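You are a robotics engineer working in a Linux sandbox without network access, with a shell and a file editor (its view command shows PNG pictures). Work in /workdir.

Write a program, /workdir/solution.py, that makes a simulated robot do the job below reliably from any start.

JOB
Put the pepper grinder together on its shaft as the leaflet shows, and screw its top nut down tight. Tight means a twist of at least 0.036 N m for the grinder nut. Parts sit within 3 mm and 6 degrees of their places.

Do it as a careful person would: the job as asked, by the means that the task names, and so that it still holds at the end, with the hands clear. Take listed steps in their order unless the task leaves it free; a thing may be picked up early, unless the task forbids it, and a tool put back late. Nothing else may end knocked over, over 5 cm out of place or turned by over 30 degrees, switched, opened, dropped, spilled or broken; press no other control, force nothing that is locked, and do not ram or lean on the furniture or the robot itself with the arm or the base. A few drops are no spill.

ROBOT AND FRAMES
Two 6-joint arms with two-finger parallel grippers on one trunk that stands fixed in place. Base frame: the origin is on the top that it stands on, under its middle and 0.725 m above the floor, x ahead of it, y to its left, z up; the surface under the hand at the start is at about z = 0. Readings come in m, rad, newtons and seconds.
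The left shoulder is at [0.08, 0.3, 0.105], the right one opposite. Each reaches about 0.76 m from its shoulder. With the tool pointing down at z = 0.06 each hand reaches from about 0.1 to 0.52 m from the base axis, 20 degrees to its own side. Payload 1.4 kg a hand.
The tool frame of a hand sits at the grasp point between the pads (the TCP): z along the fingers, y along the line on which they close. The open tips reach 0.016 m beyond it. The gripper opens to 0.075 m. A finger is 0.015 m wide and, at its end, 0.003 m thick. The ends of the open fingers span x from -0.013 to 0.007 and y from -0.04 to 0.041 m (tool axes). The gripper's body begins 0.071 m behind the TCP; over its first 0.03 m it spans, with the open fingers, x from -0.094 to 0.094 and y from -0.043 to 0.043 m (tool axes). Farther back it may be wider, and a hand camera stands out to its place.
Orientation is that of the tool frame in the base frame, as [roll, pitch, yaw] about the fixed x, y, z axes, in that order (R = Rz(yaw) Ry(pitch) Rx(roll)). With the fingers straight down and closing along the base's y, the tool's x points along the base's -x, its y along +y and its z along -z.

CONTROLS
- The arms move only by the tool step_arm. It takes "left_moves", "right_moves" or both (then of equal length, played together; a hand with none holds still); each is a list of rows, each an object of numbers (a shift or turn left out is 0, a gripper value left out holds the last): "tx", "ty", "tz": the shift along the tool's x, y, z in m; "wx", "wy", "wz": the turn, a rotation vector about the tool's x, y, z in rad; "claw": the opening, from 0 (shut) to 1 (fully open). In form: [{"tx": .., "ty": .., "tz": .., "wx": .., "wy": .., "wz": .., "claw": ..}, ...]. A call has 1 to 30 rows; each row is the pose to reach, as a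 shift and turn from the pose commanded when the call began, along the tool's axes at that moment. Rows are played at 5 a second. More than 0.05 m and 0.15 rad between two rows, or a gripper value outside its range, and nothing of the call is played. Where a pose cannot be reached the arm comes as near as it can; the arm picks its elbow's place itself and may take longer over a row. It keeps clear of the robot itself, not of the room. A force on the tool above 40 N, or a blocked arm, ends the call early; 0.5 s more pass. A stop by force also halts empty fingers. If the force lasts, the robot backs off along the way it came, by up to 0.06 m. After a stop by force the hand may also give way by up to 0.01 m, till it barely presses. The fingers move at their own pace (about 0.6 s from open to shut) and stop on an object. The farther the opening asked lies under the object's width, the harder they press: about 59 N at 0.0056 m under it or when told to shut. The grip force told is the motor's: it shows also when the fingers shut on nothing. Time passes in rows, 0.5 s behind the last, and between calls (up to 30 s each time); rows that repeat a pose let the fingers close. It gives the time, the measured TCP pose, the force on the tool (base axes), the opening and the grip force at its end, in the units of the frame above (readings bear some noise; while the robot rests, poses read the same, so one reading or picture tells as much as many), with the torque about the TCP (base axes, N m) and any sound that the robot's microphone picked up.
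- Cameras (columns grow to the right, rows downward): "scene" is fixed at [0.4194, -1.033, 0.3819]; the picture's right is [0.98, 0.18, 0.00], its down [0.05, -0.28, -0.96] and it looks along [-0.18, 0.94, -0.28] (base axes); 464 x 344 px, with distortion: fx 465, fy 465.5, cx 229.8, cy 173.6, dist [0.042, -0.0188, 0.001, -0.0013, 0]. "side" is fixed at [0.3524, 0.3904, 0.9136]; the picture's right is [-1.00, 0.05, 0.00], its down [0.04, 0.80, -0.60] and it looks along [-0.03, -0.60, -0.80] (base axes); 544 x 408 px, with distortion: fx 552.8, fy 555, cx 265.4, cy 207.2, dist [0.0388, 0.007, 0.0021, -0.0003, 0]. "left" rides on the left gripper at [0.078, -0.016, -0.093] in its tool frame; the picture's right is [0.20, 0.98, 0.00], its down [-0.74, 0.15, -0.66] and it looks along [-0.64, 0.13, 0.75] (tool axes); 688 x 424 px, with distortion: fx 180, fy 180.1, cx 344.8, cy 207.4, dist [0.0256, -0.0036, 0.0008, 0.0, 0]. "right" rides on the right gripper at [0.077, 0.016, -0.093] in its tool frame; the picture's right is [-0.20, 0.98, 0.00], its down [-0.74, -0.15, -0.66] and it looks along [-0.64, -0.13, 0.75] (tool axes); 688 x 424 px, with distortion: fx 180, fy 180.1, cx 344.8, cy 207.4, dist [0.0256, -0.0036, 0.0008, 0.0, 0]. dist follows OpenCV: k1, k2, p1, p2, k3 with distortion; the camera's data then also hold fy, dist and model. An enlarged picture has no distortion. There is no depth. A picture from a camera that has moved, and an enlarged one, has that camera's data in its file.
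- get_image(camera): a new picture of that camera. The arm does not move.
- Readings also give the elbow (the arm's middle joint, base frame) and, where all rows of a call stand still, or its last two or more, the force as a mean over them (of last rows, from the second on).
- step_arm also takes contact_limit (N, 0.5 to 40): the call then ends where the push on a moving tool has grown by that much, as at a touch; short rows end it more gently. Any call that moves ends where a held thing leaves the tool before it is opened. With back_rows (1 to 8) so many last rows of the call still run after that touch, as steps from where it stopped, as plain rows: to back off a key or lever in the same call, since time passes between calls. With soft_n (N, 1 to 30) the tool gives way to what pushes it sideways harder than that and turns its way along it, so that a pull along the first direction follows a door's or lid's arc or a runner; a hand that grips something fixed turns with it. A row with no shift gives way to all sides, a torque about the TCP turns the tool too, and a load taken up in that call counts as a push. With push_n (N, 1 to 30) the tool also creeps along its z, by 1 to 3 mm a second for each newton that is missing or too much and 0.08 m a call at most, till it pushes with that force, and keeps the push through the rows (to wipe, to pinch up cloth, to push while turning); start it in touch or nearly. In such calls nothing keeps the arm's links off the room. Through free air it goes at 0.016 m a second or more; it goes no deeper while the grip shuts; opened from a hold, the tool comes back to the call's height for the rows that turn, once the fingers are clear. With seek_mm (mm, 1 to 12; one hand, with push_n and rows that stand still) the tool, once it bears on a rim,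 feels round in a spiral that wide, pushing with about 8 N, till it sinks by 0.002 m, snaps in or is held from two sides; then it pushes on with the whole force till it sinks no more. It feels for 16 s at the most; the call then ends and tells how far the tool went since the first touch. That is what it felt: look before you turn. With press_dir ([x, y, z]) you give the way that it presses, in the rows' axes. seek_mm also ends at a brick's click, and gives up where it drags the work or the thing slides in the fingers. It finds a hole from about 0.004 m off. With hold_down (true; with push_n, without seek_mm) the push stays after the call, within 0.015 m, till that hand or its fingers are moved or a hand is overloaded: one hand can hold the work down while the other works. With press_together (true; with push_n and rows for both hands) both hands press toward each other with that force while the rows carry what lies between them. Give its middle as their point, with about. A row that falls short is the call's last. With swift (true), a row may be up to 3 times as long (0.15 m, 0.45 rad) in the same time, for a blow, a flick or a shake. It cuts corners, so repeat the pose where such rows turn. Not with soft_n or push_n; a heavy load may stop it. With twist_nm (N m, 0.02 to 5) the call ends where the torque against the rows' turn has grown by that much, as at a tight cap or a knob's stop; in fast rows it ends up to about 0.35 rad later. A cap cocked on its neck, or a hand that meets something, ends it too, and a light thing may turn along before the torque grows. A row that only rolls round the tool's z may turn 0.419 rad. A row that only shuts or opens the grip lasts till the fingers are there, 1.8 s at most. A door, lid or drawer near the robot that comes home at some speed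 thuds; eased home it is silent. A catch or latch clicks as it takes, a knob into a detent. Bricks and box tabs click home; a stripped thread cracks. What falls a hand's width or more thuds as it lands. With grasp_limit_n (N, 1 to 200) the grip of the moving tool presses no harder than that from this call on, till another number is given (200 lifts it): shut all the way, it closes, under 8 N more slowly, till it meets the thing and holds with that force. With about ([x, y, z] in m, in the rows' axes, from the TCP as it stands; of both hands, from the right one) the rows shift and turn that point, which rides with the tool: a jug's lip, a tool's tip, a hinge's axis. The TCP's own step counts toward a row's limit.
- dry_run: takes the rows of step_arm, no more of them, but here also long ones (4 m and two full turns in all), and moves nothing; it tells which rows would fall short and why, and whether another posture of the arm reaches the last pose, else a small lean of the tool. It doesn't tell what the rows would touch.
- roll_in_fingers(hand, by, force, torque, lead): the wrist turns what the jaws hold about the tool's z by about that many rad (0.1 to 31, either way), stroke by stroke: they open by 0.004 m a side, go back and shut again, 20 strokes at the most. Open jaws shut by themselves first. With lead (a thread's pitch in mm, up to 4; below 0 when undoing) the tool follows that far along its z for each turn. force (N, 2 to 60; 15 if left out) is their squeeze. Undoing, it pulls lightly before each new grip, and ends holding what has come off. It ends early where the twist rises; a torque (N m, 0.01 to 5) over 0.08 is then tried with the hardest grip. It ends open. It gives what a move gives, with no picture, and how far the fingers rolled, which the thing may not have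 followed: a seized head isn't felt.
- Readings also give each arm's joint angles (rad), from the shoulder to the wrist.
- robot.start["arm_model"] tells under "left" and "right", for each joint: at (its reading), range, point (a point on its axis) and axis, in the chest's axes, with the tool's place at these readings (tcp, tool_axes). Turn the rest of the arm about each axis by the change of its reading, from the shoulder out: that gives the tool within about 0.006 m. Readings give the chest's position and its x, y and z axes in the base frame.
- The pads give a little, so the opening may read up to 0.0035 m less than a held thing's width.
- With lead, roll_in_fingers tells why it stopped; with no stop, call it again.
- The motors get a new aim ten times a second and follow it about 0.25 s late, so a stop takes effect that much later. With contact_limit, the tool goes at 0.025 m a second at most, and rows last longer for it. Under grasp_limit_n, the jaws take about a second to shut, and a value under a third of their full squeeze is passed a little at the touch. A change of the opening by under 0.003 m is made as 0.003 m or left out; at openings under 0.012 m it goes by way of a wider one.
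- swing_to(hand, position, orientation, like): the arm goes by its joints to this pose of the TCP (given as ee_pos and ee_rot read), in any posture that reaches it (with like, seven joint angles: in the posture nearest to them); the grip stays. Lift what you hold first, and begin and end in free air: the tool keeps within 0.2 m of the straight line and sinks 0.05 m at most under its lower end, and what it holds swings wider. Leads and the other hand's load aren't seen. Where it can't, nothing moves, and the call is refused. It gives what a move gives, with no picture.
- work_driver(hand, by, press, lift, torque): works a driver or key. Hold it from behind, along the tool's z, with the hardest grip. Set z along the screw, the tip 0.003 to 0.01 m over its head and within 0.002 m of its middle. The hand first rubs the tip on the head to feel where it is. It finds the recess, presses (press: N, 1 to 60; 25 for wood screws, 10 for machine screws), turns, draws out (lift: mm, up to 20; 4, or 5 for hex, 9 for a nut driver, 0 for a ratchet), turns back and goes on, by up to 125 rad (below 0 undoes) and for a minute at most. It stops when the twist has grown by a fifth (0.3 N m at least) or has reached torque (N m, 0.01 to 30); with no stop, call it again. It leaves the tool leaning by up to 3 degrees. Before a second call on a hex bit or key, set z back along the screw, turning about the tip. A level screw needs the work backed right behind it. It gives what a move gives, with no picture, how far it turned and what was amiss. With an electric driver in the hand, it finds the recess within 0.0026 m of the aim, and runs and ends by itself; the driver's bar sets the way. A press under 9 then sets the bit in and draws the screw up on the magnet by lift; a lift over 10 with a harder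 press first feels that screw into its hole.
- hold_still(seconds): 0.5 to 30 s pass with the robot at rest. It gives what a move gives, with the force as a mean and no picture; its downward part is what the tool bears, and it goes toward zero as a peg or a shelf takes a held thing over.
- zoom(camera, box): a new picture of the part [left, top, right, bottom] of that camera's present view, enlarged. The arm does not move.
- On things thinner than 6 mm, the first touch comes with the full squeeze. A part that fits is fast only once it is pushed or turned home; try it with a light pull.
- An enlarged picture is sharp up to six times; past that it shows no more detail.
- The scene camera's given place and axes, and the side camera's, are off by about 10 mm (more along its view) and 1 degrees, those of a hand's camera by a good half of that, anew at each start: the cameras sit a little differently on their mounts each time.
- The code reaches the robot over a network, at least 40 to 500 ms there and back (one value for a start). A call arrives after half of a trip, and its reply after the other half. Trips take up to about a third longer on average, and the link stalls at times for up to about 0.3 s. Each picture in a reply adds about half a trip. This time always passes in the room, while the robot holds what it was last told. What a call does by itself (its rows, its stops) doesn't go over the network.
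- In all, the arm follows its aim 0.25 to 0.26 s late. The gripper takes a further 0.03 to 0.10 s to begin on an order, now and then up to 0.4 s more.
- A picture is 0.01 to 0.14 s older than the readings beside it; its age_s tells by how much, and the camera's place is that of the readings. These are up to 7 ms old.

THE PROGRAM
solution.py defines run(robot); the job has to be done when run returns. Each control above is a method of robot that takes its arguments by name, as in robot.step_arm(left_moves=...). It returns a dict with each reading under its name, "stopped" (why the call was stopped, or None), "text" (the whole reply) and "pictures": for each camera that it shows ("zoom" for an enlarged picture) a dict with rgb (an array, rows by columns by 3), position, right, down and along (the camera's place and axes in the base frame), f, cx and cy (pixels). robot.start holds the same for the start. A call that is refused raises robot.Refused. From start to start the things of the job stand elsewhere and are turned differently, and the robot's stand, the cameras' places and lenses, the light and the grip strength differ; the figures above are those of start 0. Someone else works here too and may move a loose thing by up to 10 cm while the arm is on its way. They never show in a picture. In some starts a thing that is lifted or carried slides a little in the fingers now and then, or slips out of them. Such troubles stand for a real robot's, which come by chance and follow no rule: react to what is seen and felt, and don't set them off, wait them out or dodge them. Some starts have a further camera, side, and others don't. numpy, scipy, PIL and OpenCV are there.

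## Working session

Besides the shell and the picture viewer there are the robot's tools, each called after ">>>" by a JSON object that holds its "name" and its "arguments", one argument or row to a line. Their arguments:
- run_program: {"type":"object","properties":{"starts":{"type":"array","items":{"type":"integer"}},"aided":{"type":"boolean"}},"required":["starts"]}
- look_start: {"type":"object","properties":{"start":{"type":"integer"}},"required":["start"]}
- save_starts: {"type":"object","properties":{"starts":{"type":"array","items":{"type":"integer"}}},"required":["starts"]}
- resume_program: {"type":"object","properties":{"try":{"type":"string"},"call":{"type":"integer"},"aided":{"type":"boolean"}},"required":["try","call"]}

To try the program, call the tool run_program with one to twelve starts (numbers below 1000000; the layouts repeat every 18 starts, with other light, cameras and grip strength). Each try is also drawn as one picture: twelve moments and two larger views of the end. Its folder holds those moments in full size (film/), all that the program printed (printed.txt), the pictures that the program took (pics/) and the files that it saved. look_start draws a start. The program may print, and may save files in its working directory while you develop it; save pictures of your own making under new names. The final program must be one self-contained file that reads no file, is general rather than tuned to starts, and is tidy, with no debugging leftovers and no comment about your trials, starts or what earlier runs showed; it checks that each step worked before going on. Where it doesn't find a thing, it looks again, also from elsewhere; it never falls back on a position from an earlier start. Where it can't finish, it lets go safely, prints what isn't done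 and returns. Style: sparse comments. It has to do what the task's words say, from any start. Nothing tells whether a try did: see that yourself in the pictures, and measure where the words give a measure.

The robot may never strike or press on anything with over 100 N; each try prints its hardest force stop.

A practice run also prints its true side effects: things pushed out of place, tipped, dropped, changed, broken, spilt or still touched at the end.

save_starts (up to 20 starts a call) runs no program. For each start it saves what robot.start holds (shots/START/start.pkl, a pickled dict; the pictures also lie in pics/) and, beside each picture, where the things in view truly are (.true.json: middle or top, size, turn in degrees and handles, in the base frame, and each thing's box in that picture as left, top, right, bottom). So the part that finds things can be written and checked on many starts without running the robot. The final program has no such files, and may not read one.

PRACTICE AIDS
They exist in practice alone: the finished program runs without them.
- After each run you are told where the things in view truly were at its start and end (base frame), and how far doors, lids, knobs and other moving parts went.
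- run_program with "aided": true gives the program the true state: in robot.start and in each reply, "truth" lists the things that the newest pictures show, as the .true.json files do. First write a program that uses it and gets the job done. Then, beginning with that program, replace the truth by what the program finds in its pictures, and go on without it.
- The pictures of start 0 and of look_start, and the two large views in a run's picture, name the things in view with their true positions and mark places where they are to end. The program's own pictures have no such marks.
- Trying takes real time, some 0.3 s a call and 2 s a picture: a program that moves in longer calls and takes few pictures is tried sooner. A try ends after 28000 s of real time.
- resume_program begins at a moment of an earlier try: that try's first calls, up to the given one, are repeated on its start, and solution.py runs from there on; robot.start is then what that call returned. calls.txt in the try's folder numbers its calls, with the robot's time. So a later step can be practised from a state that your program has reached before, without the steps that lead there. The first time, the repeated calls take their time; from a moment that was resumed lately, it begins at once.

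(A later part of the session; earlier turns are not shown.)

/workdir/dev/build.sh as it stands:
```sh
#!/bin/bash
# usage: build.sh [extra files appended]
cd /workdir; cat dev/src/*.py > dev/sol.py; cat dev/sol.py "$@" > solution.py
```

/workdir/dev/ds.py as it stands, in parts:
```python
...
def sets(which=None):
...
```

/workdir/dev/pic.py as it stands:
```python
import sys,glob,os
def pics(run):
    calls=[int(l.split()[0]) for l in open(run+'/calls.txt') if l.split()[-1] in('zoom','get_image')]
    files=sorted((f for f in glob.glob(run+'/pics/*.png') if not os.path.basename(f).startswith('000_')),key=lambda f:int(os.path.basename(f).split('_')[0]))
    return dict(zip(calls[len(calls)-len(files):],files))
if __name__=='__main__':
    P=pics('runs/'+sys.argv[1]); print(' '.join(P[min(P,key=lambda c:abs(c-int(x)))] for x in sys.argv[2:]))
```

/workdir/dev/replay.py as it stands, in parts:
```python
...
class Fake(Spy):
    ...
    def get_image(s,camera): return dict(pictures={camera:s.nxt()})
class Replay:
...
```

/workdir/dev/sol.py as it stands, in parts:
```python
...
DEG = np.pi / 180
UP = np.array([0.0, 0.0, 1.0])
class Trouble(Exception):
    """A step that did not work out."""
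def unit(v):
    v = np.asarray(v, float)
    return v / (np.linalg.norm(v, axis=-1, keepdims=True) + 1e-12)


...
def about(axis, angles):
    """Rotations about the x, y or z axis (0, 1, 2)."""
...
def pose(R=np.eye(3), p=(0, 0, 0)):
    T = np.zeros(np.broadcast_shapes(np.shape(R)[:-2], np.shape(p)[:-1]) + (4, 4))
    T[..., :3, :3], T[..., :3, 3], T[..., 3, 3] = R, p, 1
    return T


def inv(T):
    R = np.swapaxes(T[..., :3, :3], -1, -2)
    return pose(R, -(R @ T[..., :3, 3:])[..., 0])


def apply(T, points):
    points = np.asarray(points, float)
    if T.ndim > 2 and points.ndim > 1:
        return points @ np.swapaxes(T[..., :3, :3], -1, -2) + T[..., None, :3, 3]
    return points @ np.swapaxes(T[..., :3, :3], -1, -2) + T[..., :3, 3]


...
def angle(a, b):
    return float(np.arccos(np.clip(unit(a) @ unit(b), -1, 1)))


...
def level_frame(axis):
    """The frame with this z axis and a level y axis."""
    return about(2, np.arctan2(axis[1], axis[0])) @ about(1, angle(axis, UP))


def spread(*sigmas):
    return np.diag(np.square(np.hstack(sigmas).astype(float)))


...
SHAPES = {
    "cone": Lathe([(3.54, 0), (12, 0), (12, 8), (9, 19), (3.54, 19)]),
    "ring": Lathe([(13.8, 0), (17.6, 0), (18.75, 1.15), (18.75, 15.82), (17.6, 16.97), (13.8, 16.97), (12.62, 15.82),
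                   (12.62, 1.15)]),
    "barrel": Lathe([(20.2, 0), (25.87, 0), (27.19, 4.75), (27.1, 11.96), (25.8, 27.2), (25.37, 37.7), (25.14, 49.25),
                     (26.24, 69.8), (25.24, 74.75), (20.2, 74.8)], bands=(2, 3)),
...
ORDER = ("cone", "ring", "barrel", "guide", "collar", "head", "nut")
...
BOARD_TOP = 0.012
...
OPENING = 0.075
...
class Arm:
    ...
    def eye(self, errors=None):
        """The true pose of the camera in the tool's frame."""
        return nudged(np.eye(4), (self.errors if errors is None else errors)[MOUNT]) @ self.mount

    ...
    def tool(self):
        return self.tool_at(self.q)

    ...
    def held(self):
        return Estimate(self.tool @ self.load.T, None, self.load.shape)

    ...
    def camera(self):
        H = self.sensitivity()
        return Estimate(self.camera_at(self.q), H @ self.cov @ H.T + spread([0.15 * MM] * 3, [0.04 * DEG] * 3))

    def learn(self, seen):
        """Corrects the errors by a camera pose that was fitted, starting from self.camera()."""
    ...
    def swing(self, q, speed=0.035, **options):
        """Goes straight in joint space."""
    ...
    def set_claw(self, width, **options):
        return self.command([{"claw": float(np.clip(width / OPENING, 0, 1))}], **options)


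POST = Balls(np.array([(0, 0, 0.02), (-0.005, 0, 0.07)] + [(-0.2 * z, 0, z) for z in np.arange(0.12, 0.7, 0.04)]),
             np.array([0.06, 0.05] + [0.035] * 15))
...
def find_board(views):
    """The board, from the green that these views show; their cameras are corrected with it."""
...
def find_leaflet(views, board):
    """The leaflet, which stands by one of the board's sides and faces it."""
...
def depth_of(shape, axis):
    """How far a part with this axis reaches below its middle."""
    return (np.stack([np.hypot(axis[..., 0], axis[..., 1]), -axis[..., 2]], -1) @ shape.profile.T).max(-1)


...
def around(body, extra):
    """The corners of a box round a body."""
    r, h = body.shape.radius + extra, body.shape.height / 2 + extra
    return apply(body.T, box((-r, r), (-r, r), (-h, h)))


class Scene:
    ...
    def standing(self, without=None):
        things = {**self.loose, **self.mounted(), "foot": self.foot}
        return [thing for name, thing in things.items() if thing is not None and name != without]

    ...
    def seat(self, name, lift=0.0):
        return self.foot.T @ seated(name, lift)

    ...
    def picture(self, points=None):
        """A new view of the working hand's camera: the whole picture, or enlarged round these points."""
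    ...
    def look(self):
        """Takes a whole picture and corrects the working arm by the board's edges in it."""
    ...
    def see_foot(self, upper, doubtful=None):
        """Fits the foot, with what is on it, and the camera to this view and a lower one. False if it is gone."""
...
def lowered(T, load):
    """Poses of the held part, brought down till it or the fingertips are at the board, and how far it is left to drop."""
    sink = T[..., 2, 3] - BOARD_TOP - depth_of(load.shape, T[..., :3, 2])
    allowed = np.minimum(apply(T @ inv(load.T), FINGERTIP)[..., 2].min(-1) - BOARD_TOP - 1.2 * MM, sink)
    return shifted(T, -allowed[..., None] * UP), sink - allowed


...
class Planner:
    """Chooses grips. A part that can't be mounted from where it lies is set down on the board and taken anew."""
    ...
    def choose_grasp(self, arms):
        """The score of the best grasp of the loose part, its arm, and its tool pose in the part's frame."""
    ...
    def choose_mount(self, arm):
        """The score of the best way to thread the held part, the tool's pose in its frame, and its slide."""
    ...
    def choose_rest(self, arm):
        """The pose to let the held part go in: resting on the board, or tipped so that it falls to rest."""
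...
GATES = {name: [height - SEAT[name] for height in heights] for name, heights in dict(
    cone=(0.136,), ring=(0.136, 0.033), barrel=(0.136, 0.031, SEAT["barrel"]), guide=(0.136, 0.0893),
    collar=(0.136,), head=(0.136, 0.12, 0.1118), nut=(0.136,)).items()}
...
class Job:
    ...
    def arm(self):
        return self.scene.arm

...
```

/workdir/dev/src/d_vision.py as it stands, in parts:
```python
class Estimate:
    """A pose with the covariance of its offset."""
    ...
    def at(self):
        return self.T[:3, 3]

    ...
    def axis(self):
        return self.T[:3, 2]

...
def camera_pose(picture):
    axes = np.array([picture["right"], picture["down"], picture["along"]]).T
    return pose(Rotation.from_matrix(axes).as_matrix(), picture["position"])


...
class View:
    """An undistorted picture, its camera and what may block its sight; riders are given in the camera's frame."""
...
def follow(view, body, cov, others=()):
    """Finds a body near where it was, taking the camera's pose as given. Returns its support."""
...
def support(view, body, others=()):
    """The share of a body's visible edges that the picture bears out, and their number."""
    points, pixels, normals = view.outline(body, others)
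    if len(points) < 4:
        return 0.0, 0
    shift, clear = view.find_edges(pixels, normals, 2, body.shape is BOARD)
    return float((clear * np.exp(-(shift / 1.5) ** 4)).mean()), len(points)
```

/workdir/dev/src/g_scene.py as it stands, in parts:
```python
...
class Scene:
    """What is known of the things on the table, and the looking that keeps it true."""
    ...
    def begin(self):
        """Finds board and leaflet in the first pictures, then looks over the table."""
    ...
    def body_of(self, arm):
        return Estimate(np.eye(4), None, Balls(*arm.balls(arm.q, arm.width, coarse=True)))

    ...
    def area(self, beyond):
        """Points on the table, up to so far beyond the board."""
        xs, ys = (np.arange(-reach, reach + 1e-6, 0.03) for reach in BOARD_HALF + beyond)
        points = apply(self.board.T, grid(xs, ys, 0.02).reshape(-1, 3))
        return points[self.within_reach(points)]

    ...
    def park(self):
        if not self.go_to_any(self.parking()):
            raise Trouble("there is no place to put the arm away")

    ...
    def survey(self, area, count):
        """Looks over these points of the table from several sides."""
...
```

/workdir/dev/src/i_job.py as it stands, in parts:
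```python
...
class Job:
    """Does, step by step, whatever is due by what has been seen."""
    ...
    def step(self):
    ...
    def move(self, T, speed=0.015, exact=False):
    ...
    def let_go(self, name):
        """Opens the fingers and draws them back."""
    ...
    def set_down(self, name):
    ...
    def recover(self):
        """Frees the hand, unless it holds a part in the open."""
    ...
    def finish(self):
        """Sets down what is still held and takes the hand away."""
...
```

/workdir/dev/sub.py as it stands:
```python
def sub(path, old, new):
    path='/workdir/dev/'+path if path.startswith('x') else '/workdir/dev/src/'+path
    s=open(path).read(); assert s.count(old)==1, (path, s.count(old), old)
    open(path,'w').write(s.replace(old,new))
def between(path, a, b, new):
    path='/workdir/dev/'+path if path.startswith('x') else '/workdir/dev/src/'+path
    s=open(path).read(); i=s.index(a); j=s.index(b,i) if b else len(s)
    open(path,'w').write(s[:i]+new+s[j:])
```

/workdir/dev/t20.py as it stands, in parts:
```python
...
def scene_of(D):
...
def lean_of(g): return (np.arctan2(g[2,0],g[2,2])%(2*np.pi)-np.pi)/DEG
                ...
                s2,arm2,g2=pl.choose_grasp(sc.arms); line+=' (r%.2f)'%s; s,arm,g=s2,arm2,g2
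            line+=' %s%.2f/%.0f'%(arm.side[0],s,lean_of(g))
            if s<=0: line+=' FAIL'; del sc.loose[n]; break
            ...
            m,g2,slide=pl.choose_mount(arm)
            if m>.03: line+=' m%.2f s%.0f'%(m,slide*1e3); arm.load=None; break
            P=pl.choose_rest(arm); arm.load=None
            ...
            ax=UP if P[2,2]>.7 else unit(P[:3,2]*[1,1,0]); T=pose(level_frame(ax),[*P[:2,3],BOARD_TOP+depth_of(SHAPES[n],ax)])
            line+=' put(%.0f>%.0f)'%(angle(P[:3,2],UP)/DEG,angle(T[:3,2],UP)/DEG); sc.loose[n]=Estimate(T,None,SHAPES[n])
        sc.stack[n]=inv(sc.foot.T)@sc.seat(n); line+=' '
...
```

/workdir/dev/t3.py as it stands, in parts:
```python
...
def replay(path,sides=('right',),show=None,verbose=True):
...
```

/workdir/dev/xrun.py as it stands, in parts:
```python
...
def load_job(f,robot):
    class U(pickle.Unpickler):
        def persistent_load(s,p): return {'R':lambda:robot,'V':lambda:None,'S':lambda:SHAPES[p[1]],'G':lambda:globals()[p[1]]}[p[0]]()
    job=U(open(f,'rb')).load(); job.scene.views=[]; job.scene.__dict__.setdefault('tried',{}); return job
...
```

```bash
cd /workdir && cat > dev/t52.py <<'E'
"""evidence in recorded measure events"""
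exec(open('/workdir/dev/replay.py').read())
import collections
out=collections.defaultdict(list)
for run in sys.argv[1:]:
    R=Replay(run)
    for e in R.events:
        if e['kind']!='measure' or 'truth' not in e: continue
        job=R.job(e['call']); name=e['name']; scene=job.scene
        lifts=[0] + [gate for gate in GATES[name] if 0 < gate < 0.045]
        middle = Estimate(scene.seat(name, max(lifts) / 2), None, SHAPES[name])
        if np.linalg.norm(job.arm.tool[:3, 3] - middle.at) > 0.12: continue
        scene.look(); view = scene.picture(around(middle, 0.006 + max(lifts) / 2))
        if not scene.see_foot(view, name): print(run,e['call'],name,'no foot'); continue
        parts = [Estimate(scene.seat(name, lift), None, middle.shape) for lift in lifts]
        sh=[follow(view, part, spread(0.0015, 0.0015, 0.003, [3 * DEG] * 3), scene.standing(name)) for part in parts]
        p=parts[np.argmax(sh)]; s,c=support(view,p,scene.standing(name))
        out[name].append('%.2f/%d/%.1f'%(s,c,(p.at[2]-scene.seat(name)[2,3])*1e3))
for n in ORDER: print(n,' '.join(out[n]))
E
(python dev/t52.py 030_start233 030_start227 030_start216 029_start201 029_start202 029_start204 029_start206 029_start207 029_start210 029_start211 029_start212 028_start100 028_start101 028_start104 028_start105 028_start107 028_start114 028_start96 > /tmp/a.txt 2>&1 &); cd /workdir; cat dev/ds.py | head -30; time python dev/t20.py 2>&1 | sed 's/ L15.*//' | cut -c1-420; cat /tmp/a.txt
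```

```text
import sys,os; sys.path.insert(0,'dev')
src=open('dev/sol.py').read()+open('dev/xjob.py').read().replace("LOG=open('log.txt','w')","LOG=None")
exec(compile(src,'solx','exec'))
import dbg, glob
def sets(which=None):
    for f in sorted(glob.glob('runs/01[67]_start*/data.pkl'),key=lambda f:int(f.split('start')[1].split('/')[0])%18):
        i=int(f.split('start')[1].split('/')[0])
        if which and i not in which: continue
        D=pickle.load(open(f,'rb'))
        if 'close' not in D: continue
        D['B']=Estimate(D['board'],None,BOARD); D['P']={n:apply(D['M'],D['truth'][v]['centre']) for n,v in NAMES.items() if v in D['truth']}; D['i']=i
        yield D
 0( 0) foot [ 0.32 -0.16] | cone r0.78/45 m0.71 s12 | ring r0.83/45 m0.76 s7 | barrel . | guide r1.06/38 m0.97 s2 | collar . | head . | nut . 
 1(19) foot [ 0.33 -0.09] | cone r0.78/45 m0.71 s12 | ring r0.83/45 m0.76 s7 | barrel . | guide r1.06/38 m0.97 s2 | collar . | head . | nut . 
 2( 2) foot [ 0.29 -0.12] | cone r0.78/45 m0.71 s12 | ring r0.83/45 m0.76 s7 | barrel . | guide r1.06/38 m0.97 s2 | collar . | head . | nut r0.79/45 m0.83 s0 
 3(21) foot [ 0.34 -0.09] | cone r0.78/45 m0.71 s12 | ring r0.83/45 m0.76 s7 | barrel r0.38/120 put(90>90) r0.62/67 put(8>0) . | guide r1.06/38 m0.97 s2 | collar . | head . | nut r1.03/38 m0.99 s0 
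 4( 4) foot [ 0.37 -0.13] | cone r0.78/45 m0.71 s12 | ring r0.83/45 m0.76 s7 | barrel . | guide r1.06/38 m0.97 s2 | collar . | head . | nut r0.91/45 m0.83 s0 
 5(23) foot [ 0.36 -0.2 ] | cone r0.78/45 m0.71 s12 | ring r0.83/45 m0.76 s7 | barrel . | guide r1.06/38 m0.97 s2 | collar . | head . | nut . 
 6( 6) foot [0.45 0.06] | cone r0.72/45 m0.65 s7 | ring (r0.00) l0.60/45 m0.76 s7 | barrel r0.91/45 m0.83 s0 | guide r0.89/45 m0.81 s2 | collar r0.88/38 m0.95 s0 | head (r0.00) l1.09/38 m0.99 s0 | nut r1.04/38 m0.95 s0 
 8( 8) foot [ 0.29 -0.13] | cone r0.78/45 m0.71 s12 | ring r0.83/45 m0.76 s7 | barrel . | guide r1.06/38 m0.97 s2 | collar r0.24/-52 put(15>0) . | head . | nut r0.65/45 m0.83 s0 
 9(27) foot [ 0.41 -0.24] | cone r0.78/45 m0.71 s12 | ring r0.83/45 m0.76 s7 | barrel . | guide r1.06/38 m0.97 s2 | collar r0.24/-52 put(15>0) . | head r0.93/30 m0.96 s0 | nut r0.41/75 put(23>0) . 
10(10) foot [ 0.4  -0.23] | cone r0.78/45 m0.71 s12 | ring r0.81/45 m0.74 s7 | barrel . | guide r1.06/38 m0.97 s2 | collar . | head . | nut . 
11(29) foot [ 0.32 -0.06] | cone r0.78/45 m0.71 s12 | ring r0.83/45 m0.76 s7 | barrel . | guide r1.06/38 m0.97 s2 | collar . | head r0.91/45 m0.83 s0 | nut . 
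12(12) foot [ 0.37 -0.13] | cone r0.77/45 m0.71 s12 | ring r0.83/45 m0.76 s7 | barrel . | guide r1.06/38 m0.97 s2 | collar . | head r0.70/22 m0.64 s0 | nut . 
13(49) foot [0.45 0.07] | cone r0.62/45 m0.56 s7 | ring r0.63/45 m0.57 s7 | barrel (r0.00) l1.09/38 m0.99 s0 | guide r0.88/45 m0.81 s2 | collar r0.93/38 m0.84 s0 | head (r0.00) l1.09/38 m0.99 s0 | nut r0.33/-135 put(105>90) r0.52/60 put(8>0) r0.92/38 m0.84 s0 
13(31) foot [0.44 0.07] | cone r0.60/45 m0.64 s7 | ring r0.63/45 m0.70 s7 | barrel (r0.00) l1.09/38 m0.99 s0 | guide r0.88/45 m0.81 s2 | collar r1.07/38 m0.97 s0 | head (r0.00) l1.09/38 m0.99 s0 | nut r0.36/-142 put(105>90) r0.57/60 put(8>0) r1.06/38 m0.97 s0 
14(14) foot [0.35 0.08] | cone r0.78/45 m0.71 s12 | ring r0.83/45 m0.76 s7 | barrel . | guide r1.06/38 m0.97 s2 | collar r0.29/120 put(90>90) r0.49/60 put(8>0) . | head . | nut r0.34/-142 put(112>90) r0.55/60 put(8>0) . 
15(33) foot [ 0.37 -0.19] | cone r0.78/45 m0.71 s12 | ring r0.21/52 m0.47 s0 | barrel . | guide r1.06/38 m0.97 s2 | collar . | head . | nut . 
16(16) foot [ 0.44 -0.2 ] | cone r0.78/45 m0.71 s12 | ring r0.83/45 m0.76 s7 | barrel r0.62/67 put(8>0) . | guide r1.06/38 m0.97 s2 | collar . | head . | nut . 
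17(35) foot [0.35 0.07] | cone r0.78/45 m0.71 s12 | ring r0.40/45 m0.76 s7 | barrel . | guide r1.06/38 m0.97 s2 | collar . | head (r0.00) l1.09/38 m0.99 s0 | nut . 
cone 0.57/233/0.0 0.60/233/0.0 0.64/236/-0.1 0.56/211/0.1 0.56/228/0.1 0.69/247/-0.1 0.65/248/-0.1 0.63/230/0.1 0.58/237/0.1 0.58/231/0.0 0.49/241/0.3 0.56/254/0.0 0.64/240/-0.0 0.55/234/0.0 0.52/248/-0.1 0.62/226/-0.0 0.62/235/0.0
ring 0.76/491/0.1 0.66/481/-0.1 0.69/472/-0.1 0.68/527/-0.1 0.70/500/-0.2 0.76/455/-0.1 0.70/490/-0.1 0.71/507/0.0 0.60/531/-0.2 0.71/479/-0.1 0.65/460/-0.2 0.65/441/-0.2 0.69/471/-0.0 0.72/474/0.0 0.68/531/0.0 0.65/478/-0.2 0.74/484/-0.1 0.77/456/-0.1
barrel 0.82/428/0.1 0.76/416/-0.1 0.79/452/0.0 0.74/456/-0.1 0.74/426/-0.4 0.77/438/-0.2 0.80/431/-0.1 0.77/444/-0.1 0.74/474/-0.3 0.78/432/0.2 0.72/417/-0.3 0.75/466/-0.3 0.79/408/0.0 0.78/420/0.0 0.76/435/-0.2 0.77/417/-0.1 0.80/450/0.2 0.80/426/0.0
guide 0.77/380/0.4 0.75/433/0.3 0.73/448/0.1 0.68/461/-0.0 0.67/463/0.0 0.76/426/0.4 0.71/419/-0.4 0.78/418/-0.0 0.66/452/-0.4 0.74/464/0.1 0.75/407/0.4 0.75/403/0.2 0.77/444/0.4 0.75/412/0.1 0.79/432/0.2 0.72/397/-0.1 0.75/450/1.0 0.78/409/0.5
collar 0.74/153/-0.3 0.62/178/0.1 0.64/174/0.5 0.56/137/-1.0 0.59/152/-0.2 0.68/174/0.5 0.67/168/-0.1 0.57/179/-0.0 0.69/145/-0.5 0.58/165/-0.0 0.60/130/-0.8 0.72/156/-0.4 0.64/154/-0.1 0.69/154/-0.4 0.64/116/-1.1 0.66/144/-0.6 0.64/146/-0.2
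head 0.80/116/-0.2 0.74/159/0.0 0.76/131/-0.4 0.74/130/-1.2 0.71/142/-0.1 0.75/142/-0.2 0.76/132/-0.7 0.71/122/-1.4 0.77/135/0.4 0.72/117/-0.2 0.73/107/-1.2 0.73/128/-0.5 0.73/138/0.2 0.73/155/0.2 0.78/123/-0.9 0.77/133/0.1 0.82/116/0.2
nut 0.82/273/5.7 0.80/263/-0.3 0.71/263/5.6 0.69/262/-0.1 0.70/288/5.5 0.69/265/-0.0 0.68/253/5.3 0.61/252/-0.1 0.82/277/5.2 0.73/275/-0.7 0.70/286/5.4 0.67/281/-0.1 0.66/289/5.4 0.70/289/-0.0 0.70/263/5.5 0.65/270/-0.3 0.81/270/5.4 0.72/275/-0.2 0.79/272/6.0 0.72/270/-0.3 0.75/281/5.6 0.71/277/-0.2 0.70/286/5.7 0.68/283/-0.1 0.76/273/5.4 0.71/273/0.1 0.69/263/5.7 0.78/262/0.4 0.78/247/5.4 0.69/249/0.0 0.78/252/5.3 0.70/252/-0.2 0.83/279/5.1 0.73/288/-0.3
real	2m0.635s
user	1m54.503s
sys	0m2.680s
```

```bash
cd /workdir && cat > dev/t53.py <<'E'
from t20 import *
for D in sets([0,4]):
  for n in ('cone','barrel','guide','head'):
    sc=scene_of(D); t0=time.time(); line='%d %s '%(D['i'],n)
    for m in ORDER[:ORDER.index(n)]: del sc.loose[m]; sc.stack[m]=inv(sc.foot.T)@sc.seat(m)
    sc.loose[n].T=sc.loose[n].T@pose(about(0,np.pi))
    for k in range(5):
        pl=Planner(sc,n); s,arm,g=pl.choose_grasp(sc.arms[:1]); tool=sc.loose[n].T@g
        line+=' %s%.2f/%.0f'%(arm.side[0],s,lean_of(g))
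        if s<=0: line+=' FAIL'; break
        sc.arm=arm; arm.load=Estimate(inv(g),None,SHAPES[n]); del sc.loose[n]
        m,g2,slide=pl.choose_mount(arm)
        if m>.03: line+=' m%.2f s%.0f'%(m,slide*1e3); arm.load=None; break
        P=pl.choose_rest(arm); arm.load=None
        if P is None: line+=' NOREST'; break
        ax=UP*np.sign(P[2,2]) if abs(P[2,2])>.7 else unit(P[:3,2]*[1,1,0]); T=pose(level_frame(ax),[*P[:2,3],BOARD_TOP+depth_of(SHAPES[n],ax)])
        line+=' put(%.0f>%.0f)'%(angle(P[:3,2],UP)/DEG,angle(T[:3,2],UP)/DEG); sc.loose[n]=Estimate(T,None,SHAPES[n])
    print(line,'%.0fs'%(time.time()-t0),flush=True)
E
python dev/t53.py 2>&1 | tail -12
cat > /tmp/t.py <<'E'
exec(open('/workdir/dev/replay.py').read())
job=load_job('runs/030_start227/state_1275.pkl',None); sc=job.scene
print(job.todo,sc.arm.side,sc.loose['collar'].at,sc.loose['collar'].axis,apply(inv(sc.board.T),sc.loose['collar'].at),sc.loose['collar'].axis@sc.board.T[:3,:3])
for extra in (0.015,0.011,0.008):
    def opening(name): return min(2*SHAPES[name].radius+extra,OPENING)
    r=job.planners['collar'].choose_grasp(sc.arms); print(extra,r[0],r[1].side)
E
python /tmp/t.py
```

```text
0 cone  r0.30/-128 put(112>90) r0.50/52 m0.47 s0 8s
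0 barrel  r0.39/-150 put(112>90) r0.62/67 put(8>0) r1.09/38 m0.99 s0 12s
0 guide  r0.38/-135 put(97>90) r0.63/67 put(15>0) r1.06/38 m0.97 s2 13s
0 head  r0.39/-135 put(105>90) r0.62/60 put(8>0) r1.09/38 m0.99 s0 13s
4 cone  r0.28/-128 put(112>90) r0.47/60 put(8>0) r0.78/45 m0.71 s12 12s
4 barrel  r0.39/-135 put(97>90) r0.62/67 put(8>0) r1.09/38 m0.99 s0 11s
4 guide  r0.38/-135 put(97>90) r0.61/67 put(15>0) r1.06/38 m0.97 s2 13s
4 head  r0.39/-142 put(105>90) r0.61/67 put(15>0) r1.09/38 m0.99 s0 12s
['collar', 'head', 'nut'] left [ 0.47 -0.14  0.01] [-0.66 -0.75  0.  ] [0.08 0.17 0.01] [ 0.75 -0.66  0.  ]
0.015 0.0 right
0.011 0.0 right
0.008 0.0 right
```

```bash
cd /workdir && cat > /tmp/e.py <<'E'
exec(open('/workdir/dev/sub.py').read())
between('g_scene.py','''    def begin(self):''','''    # --- where things are''','''    def begin(self):
        """Finds board and leaflet, from higher up if need be, then looks over the table."""
        pictures = self.robot.start["pictures"]
        for _ in range(4):
            first = self.see_board(pictures)
            if first:
                break
            for arm in self.arms:
                arm.swing(arm.q - [0, 0.12, 0, 0, 0, 0], rest=2)
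            pictures = {name: self.robot.get_image(camera=name)["pictures"][name] for name in pictures}
        else:
            raise Trouble("the board is not in sight")
        self.leaflet = find_leaflet(first, self.board)
        self.survey(self.area(0.07), 6)
        self.leaflet.T = find_leaflet(first + self.views, self.board).T

    def see_board(self, pictures):
        """Places the board by the pictures of all cameras. Returns the views that bear it out."""
        bodies = [self.body_of(arm) for arm in self.arms] + [Estimate(np.eye(4), None, POST)]
        views = [self.view(arm, arm.camera(), pictures[arm.side]) for arm in self.arms]
        views += [View(picture, Estimate(camera_pose(picture), spread([0.015] * 3, [DEG] * 3)), bodies)
                  for name, picture in pictures.items() if name not in ("right", "left")]
        self.board = find_board(views)
        clear = [view for view in views if support(view, self.board)[0] > 0.4]
        for arm, view in zip(self.arms, views):
            if view in clear:
                arm.learn(view.camera)
        return clear

''')
between('i_job.py','''    def finish(self):''',None,'''    def finish(self):
        """Sets down what is still held, right below if nowhere else, and takes the hand away."""
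        arm = self.arm
        if self.upset:
            self.recover()
        if arm.load:
            with suppress(Trouble):
                self.set_down(self.todo[0])
        if arm.load:
            arm.move(lowered(arm.held.T, arm.load)[0] @ inv(arm.load.T), contact_limit=12)
            self.let_go(self.todo[0])
        arm.set_claw(OPENING)
        self.scene.park()


def run(robot):
    job, mishaps = Job(robot), (Trouble, robot.Refused, ValueError, cv2.error)
    try:
        job.scene.begin()
        for _ in range(200):
            if not job.todo or job.planners[job.todo[0]].setbacks > 9:
                break
            try:
                job.step()
            except mishaps as mishap:
                print(f"Setback: {mishap}")
                job.planners[job.todo[0]].setbacks += 1
                job.upset = True
        job.finish()
    except mishaps as mishap:
        print(f"Stopped: {mishap}")
    print("Not done: " + ", ".join(job.todo) if job.todo else "The grinder is put together and its nut is tight.")
''')
E
python /tmp/e.py && bash dev/build.sh dev/xjob.py dev/xrun.py dev/exp10.py && python dev/lint.py; cat dev/exp10.py
cat > /tmp/t.py <<'E'
exec(open('/workdir/dev/replay.py').read())
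class R: pass
out=[]
for i in range(0,78):
    f=f'shots/{i}/start.pkl'
    if not os.path.exists(f): continue
    r=R(); r.start=pickle.load(open(f,'rb')); sc=Scene(r); v=sc.see_board(r.start['pictures']); out.append('%d:%d/%d'%(i,len(v),len(r.start['pictures'])))
print(' '.join(out))
E
time python /tmp/t.py
```

```text
undefined []
unused []
unread attrs []
unknown attrs ['Refused', 'as_matrix', 'as_rotvec', 'choice', 'default_rng', 'dijkstra', 'equations', 'from_euler', 'from_matrix', 'from_rotvec', 'get_image', 'neighbors', 'simplices', 'start', 'step_arm', 'uniform']
lines 2114 long []


# dev experiment: drop some parts on the way
_drive=Scene.drive; DROP={}
def _dropping(s,corners):
    arm=s.arm
    if not DROP:
        rng=np.random.default_rng(int(s.robot.start['pictures']['right']['rgb'].sum()))
        DROP.update(rng=rng,names=list(rng.choice(ORDER,3,replace=False))); L('  will drop',DROP['names'])
    name=CTX['job'].todo[0] if CTX['job'] and CTX['job'].todo else None
    if arm.load and name in DROP['names']:
        DROP['names'].remove(name); k=DROP['rng'].integers(min(len(corners),2))
        _drive(s,corners[:k]); arm.swing(arm.q+(corners[k]-arm.q)*DROP['rng'].uniform(0,.6)); at=arm.held.at
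        arm.set_claw(arm.width+.006); arm.set_claw(0); L('  DROPPED',name,at*1e3); corners=corners[k:]
    _drive(s,corners)
Scene.drive=_dropping
0:3/4 1:3/4 2:3/4 3:4/4 4:4/4 5:4/4 6:4/4 7:4/4 8:3/4 9:3/4 10:3/4 11:4/4 12:4/4 13:4/4 14:3/4 15:3/4 16:4/4 17:4/4 18:3/4 19:3/4 20:3/4 21:4/4 22:4/4 23:4/4 24:4/4 25:4/4 26:3/4 27:4/4 28:4/4 29:4/4 30:4/4 31:4/4 32:3/4 33:4/4 34:4/4 35:4/4 36:3/4 37:3/4 38:3/4 39:4/4 40:4/4 41:3/4 42:4/4 43:4/4 44:3/4 45:4/4 46:3/4 47:4/4 48:4/4 49:4/4 50:4/4 51:3/4 52:4/4 53:4/4 54:3/4 55:3/4 56:3/4 57:4/4 58:4/4 59:3/4 60:4/4 61:4/4 62:3/4 63:4/4 64:4/4 65:4/4 66:4/4 67:4/4 68:4/4 69:3/4 70:4/4 71:4/4 72:3/4 73:3/4 74:3/4 75:4/4 76:4/4 77:3/4
real	2m32.004s
user	2m51.587s
sys	0m6.459s
```

```bash
cd /workdir && cat > dev/t54.py <<'E'
"""board and leaflet from the start pictures, with and without the side camera"""
exec(open('/workdir/dev/replay.py').read())
class R: pass
out=[]
for i in range(int(sys.argv[1]),78,2):
    f=f'shots/{i}/start.pkl'
    r=R(); r.start=pickle.load(open(f,'rb')); r.start['pictures'].pop('side',None)
    truth={}
    for t in glob.glob(f'shots/{i}/pics/*.true.json'):
        d=json.load(open(t)); d=d if isinstance(d,list) else [v for v in d.values() if isinstance(v,list)][0]
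        truth.update({x['name']:x for x in d})
    sc=Scene(r); v=sc.see_board(r.start['pictures'])
    b=truth['grinder board']; l=[t for n,t in truth.items() if 'leaflet' in n][0]
    if not v: out.append('%d:NONE'%i); continue
    L=find_leaflet(v,sc.board); lc=apply(L.T,[0,.0965,0])
    dy=(np.arctan2(sc.board.T[1,0],sc.board.T[0,0])/DEG-b['yaw']+90)%180-90
    out.append('%d:%d b%.0f/%.0f l%.0f'%(i,len(v),np.linalg.norm(sc.board.at[:2]-b['centre'][:2])*1e3,abs(dy),np.linalg.norm(lc[:2]-l['centre'][:2])*1e3))
print(' | '.join(out))
E
(OMP_NUM_THREADS=1 python dev/t54.py 0 > /tmp/a.txt 2>&1 &); OMP_NUM_THREADS=1 python dev/t54.py 1; while pgrep -f t54.py >/dev/null; do sleep 2; done; cat /tmp/a.txt
```

```text
1:2 b12/1 l17 | 3:3 b2/0 l2 | 5:3 b8/0 l5 | 7:3 b4/1 l6 | 9:3 b13/0 l18 | 11:2 b15/0 l16 | 13:3 b18/0 l39 | 15:2 b32/1 l40 | 17:3 b10/0 l75 | 19:2 b1/0 l10 | 21:3 b1/0 l1 | 23:2 b9/0 l17 | 25:3 b2/0 l36 | 27:3 b23/0 l39 | 29:3 b3/0 l20 | 31:3 b12/0 l89 | 33:3 b7/0 l34 | 35:3 b7/0 l5 | 37:2 b3/0 l7 | 39:3 b2/1 l3 | 41:3 b22/0 l3 | 43:3 b4/0 l1 | 45:3 b15/1 l43 | 47:3 b6/1 l8 | 49:3 b0/0 l21 | 51:2 b8/0 l10 | 53:3 b10/1 l9 | 55:2 b8/0 l8 | 57:3 b7/1 l7 | 59:2 b2/1 l24 | 61:3 b2/0 l18 | 63:3 b26/1 l42 | 65:2 b38/0 l28 | 67:3 b5/0 l10 | 69:2 b11/0 l20 | 71:3 b9/0 l8 | 73:2 b7/1 l11 | 75:3 b3/0 l23 | 77:2 b5/0 l18
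0:2 b16/0 l26 | 2:2 b13/0 l50 | 4:3 b9/1 l32 | 6:3 b7/0 l8 | 8:2 b11/0 l14 | 10:2 b10/1 l9 | 12:3 b3/0 l8 | 14:2 b17/1 l11 | 16:3 b3/0 l37 | 18:3 b18/0 l40 | 20:2 b8/1 l6 | 22:3 b6/1 l9 | 24:3 b5/0 l15 | 26:2 b24/1 l24 | 28:3 b2/1 l17 | 30:3 b10/0 l26 | 32:2 b16/1 l15 | 34:3 b10/0 l31 | 36:2 b5/0 l25 | 38:2 b9/0 l41 | 40:3 b3/1 l3 | 42:3 b8/1 l11 | 44:2 b4/0 l3 | 46:2 b12/0 l13 | 48:3 b4/1 l14 | 50:3 b12/1 l29 | 52:3 b10/0 l11 | 54:2 b5/0 l40 | 56:2 b10/1 l37 | 58:3 b34/1 l28 | 60:3 b10/0 l9 | 62:2 b25/0 l21 | 64:3 b9/0 l12 | 66:3 b10/0 l7 | 68:3 b6/0 l11 | 70:3 b9/0 l14 | 72:2 b5/0 l17 | 74:2 b12/0 l16 | 76:3 b4/0 l4
```

```bash
cd /workdir && cat > dev/exp11.py <<'E'


# dev experiment: no side camera
_run2=run
def run(robot):
    robot.start['pictures'].pop('side',None); assert 'side' not in robot.start['pictures']
    _run2(robot)
E
sed -i 's/rng.choice(ORDER,3,replace=False)/rng.choice(ORDER,2,replace=False)/' dev/exp10.py
bash dev/build.sh dev/xjob.py dev/xrun.py dev/exp10.py dev/exp11.py && python dev/lint.py && cp -r dev/src dev/bak/src_031
```

```text
undefined []
unused []
unread attrs []
unknown attrs ['Refused', 'as_matrix', 'as_rotvec', 'choice', 'default_rng', 'dijkstra', 'equations', 'from_euler', 'from_matrix', 'from_rotvec', 'get_image', 'neighbors', 'simplices', 'start', 'step_arm', 'uniform']
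lines 2114 long []
```

>>> {"name": "run_program", "arguments": {
  "starts": [65,15,31,58,17,63,26,62],
  "aided": true
}}

```text
start 65: the program ran to its end; ended at 1413 s after 793 calls; force stops 0; side effects: none; picture: runs/031_start65/film.png
truly, at the start (base frame, m): grinding cone middle [0.229, -0.028, 0.022], turned 169.0 degrees; grinding ring middle [0.393, -0.249, 0.021], turned 42.0 degrees; grinder barrel middle [0.431, 0.088, 0.05], turned 115.0 degrees; shaft guide middle [0.263, -0.319, 0.008], turned 142.0 degrees; drive collar middle [0.431, -0.061, 0.02], turned -97.0 degrees; grinder head middle [0.296, 0.026, 0.028], turned -14.0 degrees; grinder nut middle [0.24, 0.031, 0.021], turned -51.0 degrees; grinder foot middle [0.32, -0.05, 0.08], turned -90.0 degrees; grinder board middle [0.31, -0.05, 0.006], turned -90.0 degrees; grinder leaflet middle [0.591, -0.012, 0.133], turned -93.0 degrees
truly, at the end (base frame, m): grinding cone middle [0.319, -0.046, 0.036], turned 95.0 degrees; grinding ring middle [0.319, -0.044, 0.035], turned 6.0 degrees; grinder barrel middle [0.318, -0.045, 0.063], turned 79.0 degrees; shaft guide middle [0.319, -0.045, 0.1], turned -96.0 degrees; drive collar middle [0.319, -0.045, 0.116], turned 161.0 degrees; grinder head middle [0.32, -0.046, 0.123], turned 44.0 degrees; grinder nut middle [0.319, -0.046, 0.147], turned -73.0 degrees; grinder leaflet middle [0.591, -0.012, 0.133], turned -93.0 degrees; grinder foot middle [0.319, -0.046, 0.08], turned -99.0 degrees; grinder board middle [0.31, -0.05, 0.006], turned -90.0 degrees
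Setback: the part has slipped out of the fingers
Setback: the guide is not on the shaft
Setback: the arm was stopped
Setback: the part has slipped out of the fingers
Setback: the head is not on the shaft
The grinder is put together and its nut is tight.

start 15: the program ran to its end; ended at 1629 s after 932 calls; force stops 0; side effects: none; picture: runs/031_start15/film.png
truly, at the start (base frame, m): grinding cone middle [0.324, -0.344, 0.022], turned -151.0 degrees; grinding ring middle [0.59, -0.21, 0.017], turned -44.0 degrees; grinder barrel middle [0.309, -0.111, 0.05], turned 174.0 degrees; shaft guide middle [0.349, -0.401, 0.02], turned -45.0 degrees; drive collar middle [0.351, 0.01, 0.02], turned -93.0 degrees; grinder head middle [0.527, -0.243, 0.028], turned 133.0 degrees; grinder nut middle [0.215, -0.126, 0.021], turned -175.0 degrees; grinder foot middle [0.368, -0.198, 0.08], turned -45.0 degrees; grinder board middle [0.361, -0.205, 0.006], turned -45.0 degrees; utility room door lever middle [0.451, 0.514, 0.296], turned to -0.0 degrees (shut 0.0, open 40.0); grinder leaflet middle [0.562, -0.004, 0.133], turned -45.0 degrees
truly, at the end (base frame, m): grinding ring middle [0.368, -0.196, 0.035], turned -36.0 degrees; grinder barrel middle [0.368, -0.196, 0.063], turned -159.0 degrees; shaft guide middle [0.368, -0.196, 0.1], turned 114.0 degrees; drive collar middle [0.369, -0.196, 0.116], turned 91.0 degrees; grinder head middle [0.369, -0.196, 0.123], turned -178.0 degrees; grinder nut middle [0.369, -0.196, 0.147], turned 99.0 degrees; utility room door lever middle [0.451, 0.514, 0.296], turned to -0.0 degrees (shut 0.0, open 40.0); grinder leaflet middle [0.562, -0.004, 0.133], turned -45.0 degrees
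truly, parts that move: utility room door lever turns from 0 (shut) to 40 (open) degrees: -0 at the start, -0 to -0 on the way, -0 at the end
Setback: the part has slipped out of the fingers
Setback: the guide is not on the shaft
Setback: the part has slipped out of the fingers
Setback: the collar is not on the shaft
Setback: the head was not found
Setback: the head is not on the shaft
The grinder is put together and its nut is tight.

start 31: the program ran to its end; ended at 1227 s after 747 calls; force stops 0; side effects: none; picture: runs/031_start31/film.png
truly, at the start (base frame, m): grinding cone middle [0.278, -0.021, 0.022], turned 29.0 degrees; grinding ring middle [0.551, 0.035, 0.021], turned -104.0 degrees; grinder barrel middle [0.407, 0.148, 0.05], turned -142.0 degrees; shaft guide middle [0.537, -0.102, 0.015], turned -146.0 degrees; drive collar middle [0.338, 0.07, 0.02], turned 36.0 degrees; grinder head middle [0.633, 0.189, 0.028], turned -112.0 degrees; grinder nut middle [0.411, -0.118, 0.009], turned -132.0 degrees; grinder leaflet middle [0.487, 0.346, 0.133], turned -1.0 degrees; grinder foot middle [0.45, 0.07, 0.08], turned 0.0 degrees; grinder board middle [0.45, 0.06, 0.006], turned 0.0 degrees
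truly, at the end (base frame, m): grinding cone middle [0.46, 0.072, 0.036], turned 85.0 degrees; grinding ring middle [0.461, 0.072, 0.035], turned -109.0 degrees; grinder barrel middle [0.46, 0.072, 0.063], turned 168.0 degrees; shaft guide middle [0.46, 0.071, 0.1], turned 139.0 degrees; drive collar middle [0.46, 0.072, 0.116], turned -28.0 degrees; grinder head middle [0.46, 0.072, 0.123], turned 169.0 degrees; grinder nut middle [0.46, 0.072, 0.147], turned -4.0 degrees; grinder leaflet middle [0.487, 0.346, 0.133], turned -1.0 degrees; grinder foot middle [0.46, 0.072, 0.08], turned -18.0 degrees; grinder board middle [0.45, 0.06, 0.006], turned 0.0 degrees
Setback: the part has slipped out of the fingers
Setback: the ring is not on the shaft
Setback: the part has slipped out of the fingers
The grinder is put together and its nut is tight.

start 58: the program ran to its end; ended at 1133 s after 783 calls; force stops 0; side effects: none; picture: runs/031_start58/film.png
truly, at the start (base frame, m): grinding cone middle [0.409, -0.371, 0.022], turned -13.0 degrees; grinding ring middle [0.505, -0.165, 0.021], turned -121.0 degrees; grinder barrel middle [0.221, -0.025, 0.05], turned -172.0 degrees; shaft guide middle [0.361, -0.302, 0.02], turned -5.0 degrees; drive collar middle [0.429, -0.059, 0.02], turned -79.0 degrees; grinder head middle [0.33, -0.049, 0.028], turned 18.0 degrees; grinder nut middle [0.336, -0.175, 0.021], turned -136.0 degrees; grinder foot middle [0.368, -0.127, 0.08], turned -45.0 degrees; grinder board middle [0.361, -0.134, 0.006], turned -45.0 degrees; grinder leaflet middle [0.565, 0.048, 0.133], turned -46.0 degrees
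truly, at the end (base frame, m): grinding cone middle [0.373, -0.122, 0.036], turned -38.0 degrees; grinding ring middle [0.373, -0.121, 0.035], turned 152.0 degrees; grinder barrel middle [0.374, -0.121, 0.063], turned 79.0 degrees; shaft guide middle [0.373, -0.122, 0.1], turned 44.0 degrees; drive collar middle [0.372, -0.122, 0.116], turned -33.0 degrees; grinder head middle [0.373, -0.122, 0.123], turned 53.0 degrees; grinder nut middle [0.373, -0.122, 0.147], turned -147.0 degrees; grinder leaflet middle [0.565, 0.048, 0.133], turned -46.0 degrees; grinder foot middle [0.373, -0.122, 0.08], turned -53.0 degrees; grinder board middle [0.361, -0.134, 0.006], turned -45.0 degrees
truly, parts that move: utility room door lever turns from 0 (shut) to 40 (open) degrees: -0 at the start, -0 to -0 on the way, -0 at the end
Setback: the cone is not where it was
Setback: the part has slipped out of the fingers
Setback: the cone is not on the shaft
Setback: the part has slipped out of the fingers
Setback: the ring is not on the shaft
The grinder is put together and its nut is tight.

start 17: the program ran to its end; ended at 1311 s after 852 calls; force stops 0; side effects: none; picture: runs/031_start17/film.png
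truly, at the start (base frame, m): grinding cone middle [0.3, -0.106, 0.01], turned 139.0 degrees; grinding ring middle [0.27, 0.157, 0.021], turned 17.0 degrees; grinder barrel middle [0.246, 0.051, 0.05], turned 75.0 degrees; shaft guide middle [0.48, -0.08, 0.02], turned -140.0 degrees; drive collar middle [0.292, 0.107, 0.02], turned 18.0 degrees; grinder head middle [0.521, 0.183, 0.028], turned -28.0 degrees; grinder nut middle [0.375, -0.023, 0.021], turned -126.0 degrees; grinder leaflet middle [0.415, 0.353, 0.133], turned -1.0 degrees; grinder foot middle [0.35, 0.07, 0.08], turned 0.0 degrees; grinder board middle [0.35, 0.06, 0.006], turned 0.0 degrees
truly, at the end (base frame, m): grinding cone middle [0.356, 0.068, 0.036], turned 113.0 degrees; grinding ring middle [0.356, 0.068, 0.035], turned 84.0 degrees; grinder barrel middle [0.357, 0.068, 0.063], turned -8.0 degrees; shaft guide middle [0.357, 0.068, 0.1], turned 143.0 degrees; drive collar middle [0.356, 0.068, 0.116], turned 64.0 degrees; grinder head middle [0.357, 0.068, 0.123], turned -108.0 degrees; grinder nut middle [0.357, 0.068, 0.147], turned -165.0 degrees; grinder leaflet middle [0.415, 0.353, 0.133], turned -1.0 degrees; grinder foot middle [0.357, 0.068, 0.08], turned -27.0 degrees; grinder board middle [0.35, 0.06, 0.006], turned 0.0 degrees
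Setback: the part has slipped out of the fingers
Setback: the cone is not on the shaft
Setback: the part has slipped out of the fingers
Setback: the collar is not on the shaft
The grinder is put together and its nut is tight.

start 63: the program ran to its end; ended at 1095 s after 730 calls; force stops 0; side effects: none; picture: runs/031_start63/film.png
truly, at the start (base frame, m): grinding cone middle [0.359, -0.432, 0.01], turned -29.0 degrees; grinding ring middle [0.506, -0.304, 0.021], turned 121.0 degrees; grinder barrel middle [0.314, -0.107, 0.05], turned 83.0 degrees; shaft guide middle [0.508, -0.42, 0.02], turned 13.0 degrees; drive collar middle [0.405, -0.008, 0.008], turned 136.0 degrees; grinder head middle [0.477, -0.19, 0.028], turned -57.0 degrees; grinder nut middle [0.385, -0.51, 0.009], turned 133.0 degrees; utility room door lever middle [0.487, 0.479, 0.296], turned to -0.0 degrees (shut 0.0, open 40.0); grinder leaflet middle [0.597, -0.039, 0.133], turned -45.0 degrees; grinder board middle [0.396, -0.24, 0.006], turned -45.0 degrees; grinder foot middle [0.403, -0.233, 0.08], turned -45.0 degrees
truly, at the end (base frame, m): grinding cone middle [0.407, -0.23, 0.036], turned -75.0 degrees; grinding ring middle [0.407, -0.23, 0.035], turned 104.0 degrees; grinder barrel middle [0.408, -0.23, 0.063], turned 97.0 degrees; shaft guide middle [0.407, -0.229, 0.1], turned 47.0 degrees; drive collar middle [0.407, -0.229, 0.116], turned 159.0 degrees; grinder head middle [0.407, -0.229, 0.123], turned -73.0 degrees; grinder nut middle [0.407, -0.229, 0.147], turned 162.0 degrees; utility room door lever middle [0.487, 0.479, 0.296], turned to -0.0 degrees (shut 0.0, open 40.0); grinder leaflet middle [0.597, -0.039, 0.133], turned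 -45.0 degrees
truly, parts that move: utility room door lever turns from 0 (shut) to 40 (open) degrees: -0 at the start, -0 to -0 on the way, -0 at the end
Setback: the part has slipped out of the fingers
Setback: the ring is not on the shaft
Setback: the part has slipped out of the fingers
The grinder is put together and its nut is tight.

start 26: the program ran to its end; ended at 1189 s after 808 calls; force stops 0; side effects: none; picture: runs/031_start26/film.png
truly, at the start (base frame, m): grinding cone middle [0.161, -0.145, 0.022], turned -63.0 degrees; grinding ring middle [0.344, -0.228, 0.021], turned 166.0 degrees; grinder barrel middle [0.229, -0.014, 0.05], turned 17.0 degrees; shaft guide middle [0.217, -0.197, 0.02], turned 57.0 degrees; drive collar middle [0.379, 0.02, 0.008], turned -47.0 degrees; grinder head middle [0.497, -0.179, 0.028], turned -1.0 degrees; grinder nut middle [0.278, -0.349, 0.009], turned 21.0 degrees; grinder foot middle [0.297, -0.127, 0.08], turned -45.0 degrees; grinder board middle [0.29, -0.134, 0.006], turned -45.0 degrees; grinder leaflet middle [0.492, 0.068, 0.133], turned -47.0 degrees; utility room door lever middle [0.381, 0.585, 0.296], turned to -0.0 degrees (shut 0.0, open 40.0)
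truly, at the end (base frame, m): grinding cone middle [0.297, -0.121, 0.036], turned -59.0 degrees; grinding ring middle [0.298, -0.121, 0.035], turned 119.0 degrees; grinder barrel middle [0.298, -0.121, 0.063], turned 83.0 degrees; shaft guide middle [0.299, -0.121, 0.1], turned 92.0 degrees; drive collar middle [0.299, -0.121, 0.116], turned -68.0 degrees; grinder head middle [0.299, -0.121, 0.123], turned 58.0 degrees; grinder nut middle [0.298, -0.121, 0.147], turned 25.0 degrees; grinder leaflet middle [0.492, 0.068, 0.133], turned -47.0 degrees; utility room door lever middle [0.381, 0.585, 0.296], turned to -0.0 degrees (shut 0.0, open 40.0); grinder foot middle [0.298, -0.121, 0.08], turned -54.0 degrees
truly, parts that move: utility room door lever turns from 0 (shut) to 40 (open) degrees: -0 at the start, -0 to -0 on the way, -0 at the end
Setback: the part has slipped out of the fingers
Setback: the ring is not on the shaft
Setback: the part has slipped out of the fingers
Setback: the barrel is not on the shaft
The grinder is put together and its nut is tight.

start 62: the program ran to its end; ended at 784 s after 519 calls; force stops 0; side effects: none; picture: runs/031_start62/film.png
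truly, at the start (base frame, m): grinding cone middle [0.161, -0.145, 0.022], turned -63.0 degrees; grinding ring middle [0.344, -0.228, 0.021], turned 166.0 degrees; grinder barrel middle [0.229, -0.014, 0.05], turned 17.0 degrees; shaft guide middle [0.217, -0.197, 0.02], turned 57.0 degrees; drive collar middle [0.379, 0.02, 0.008], turned -47.0 degrees; grinder head middle [0.497, -0.179, 0.028], turned -1.0 degrees; grinder nut middle [0.278, -0.349, 0.009], turned 21.0 degrees; grinder foot middle [0.297, -0.127, 0.08], turned -45.0 degrees; grinder board middle [0.29, -0.134, 0.006], turned -45.0 degrees; grinder leaflet middle [0.492, 0.068, 0.133], turned -47.0 degrees
truly, at the end (base frame, m): grinding cone middle [0.298, -0.126, 0.036], turned -42.0 degrees; grinding ring middle [0.298, -0.127, 0.035], turned 137.0 degrees; grinder barrel middle [0.298, -0.127, 0.064], turned -54.0 degrees; shaft guide middle [0.297, -0.127, 0.1], turned 103.0 degrees; drive collar middle [0.376, -0.124, 0.02], turned 104.0 degrees; grinder head middle [0.497, -0.179, 0.028], turned -1.0 degrees; grinder nut middle [0.278, -0.349, 0.009], turned 21.0 degrees; utility room door lever middle [0.381, 0.585, 0.296], turned to -0.0 degrees (shut 0.0, open 40.0); grinder leaflet middle [0.483, 0.065, 0.133], turned -44.0 degrees
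truly, parts that move: utility room door lever turns from 0 (shut) to 40 (open) degrees: -0 at the start, -0 to -0 on the way, -0 at the end
Setback: the part has slipped out of the fingers
Setback: the guide is not on the shaft
Setback: the part has slipped out of the fingers
Setback: there is no way to grip the collar
Setback: there is no way to grip the collar
Setback: there is no way to grip the collar
Setback: there is no way to grip the collar
Setback: there is no way to grip the collar
Setback: there is no way to grip the collar
Setback: there is no way to grip the collar
Setback: there is no way to grip the collar
Setback: there is no way to grip the collar
Not done: collar, head, nut
```

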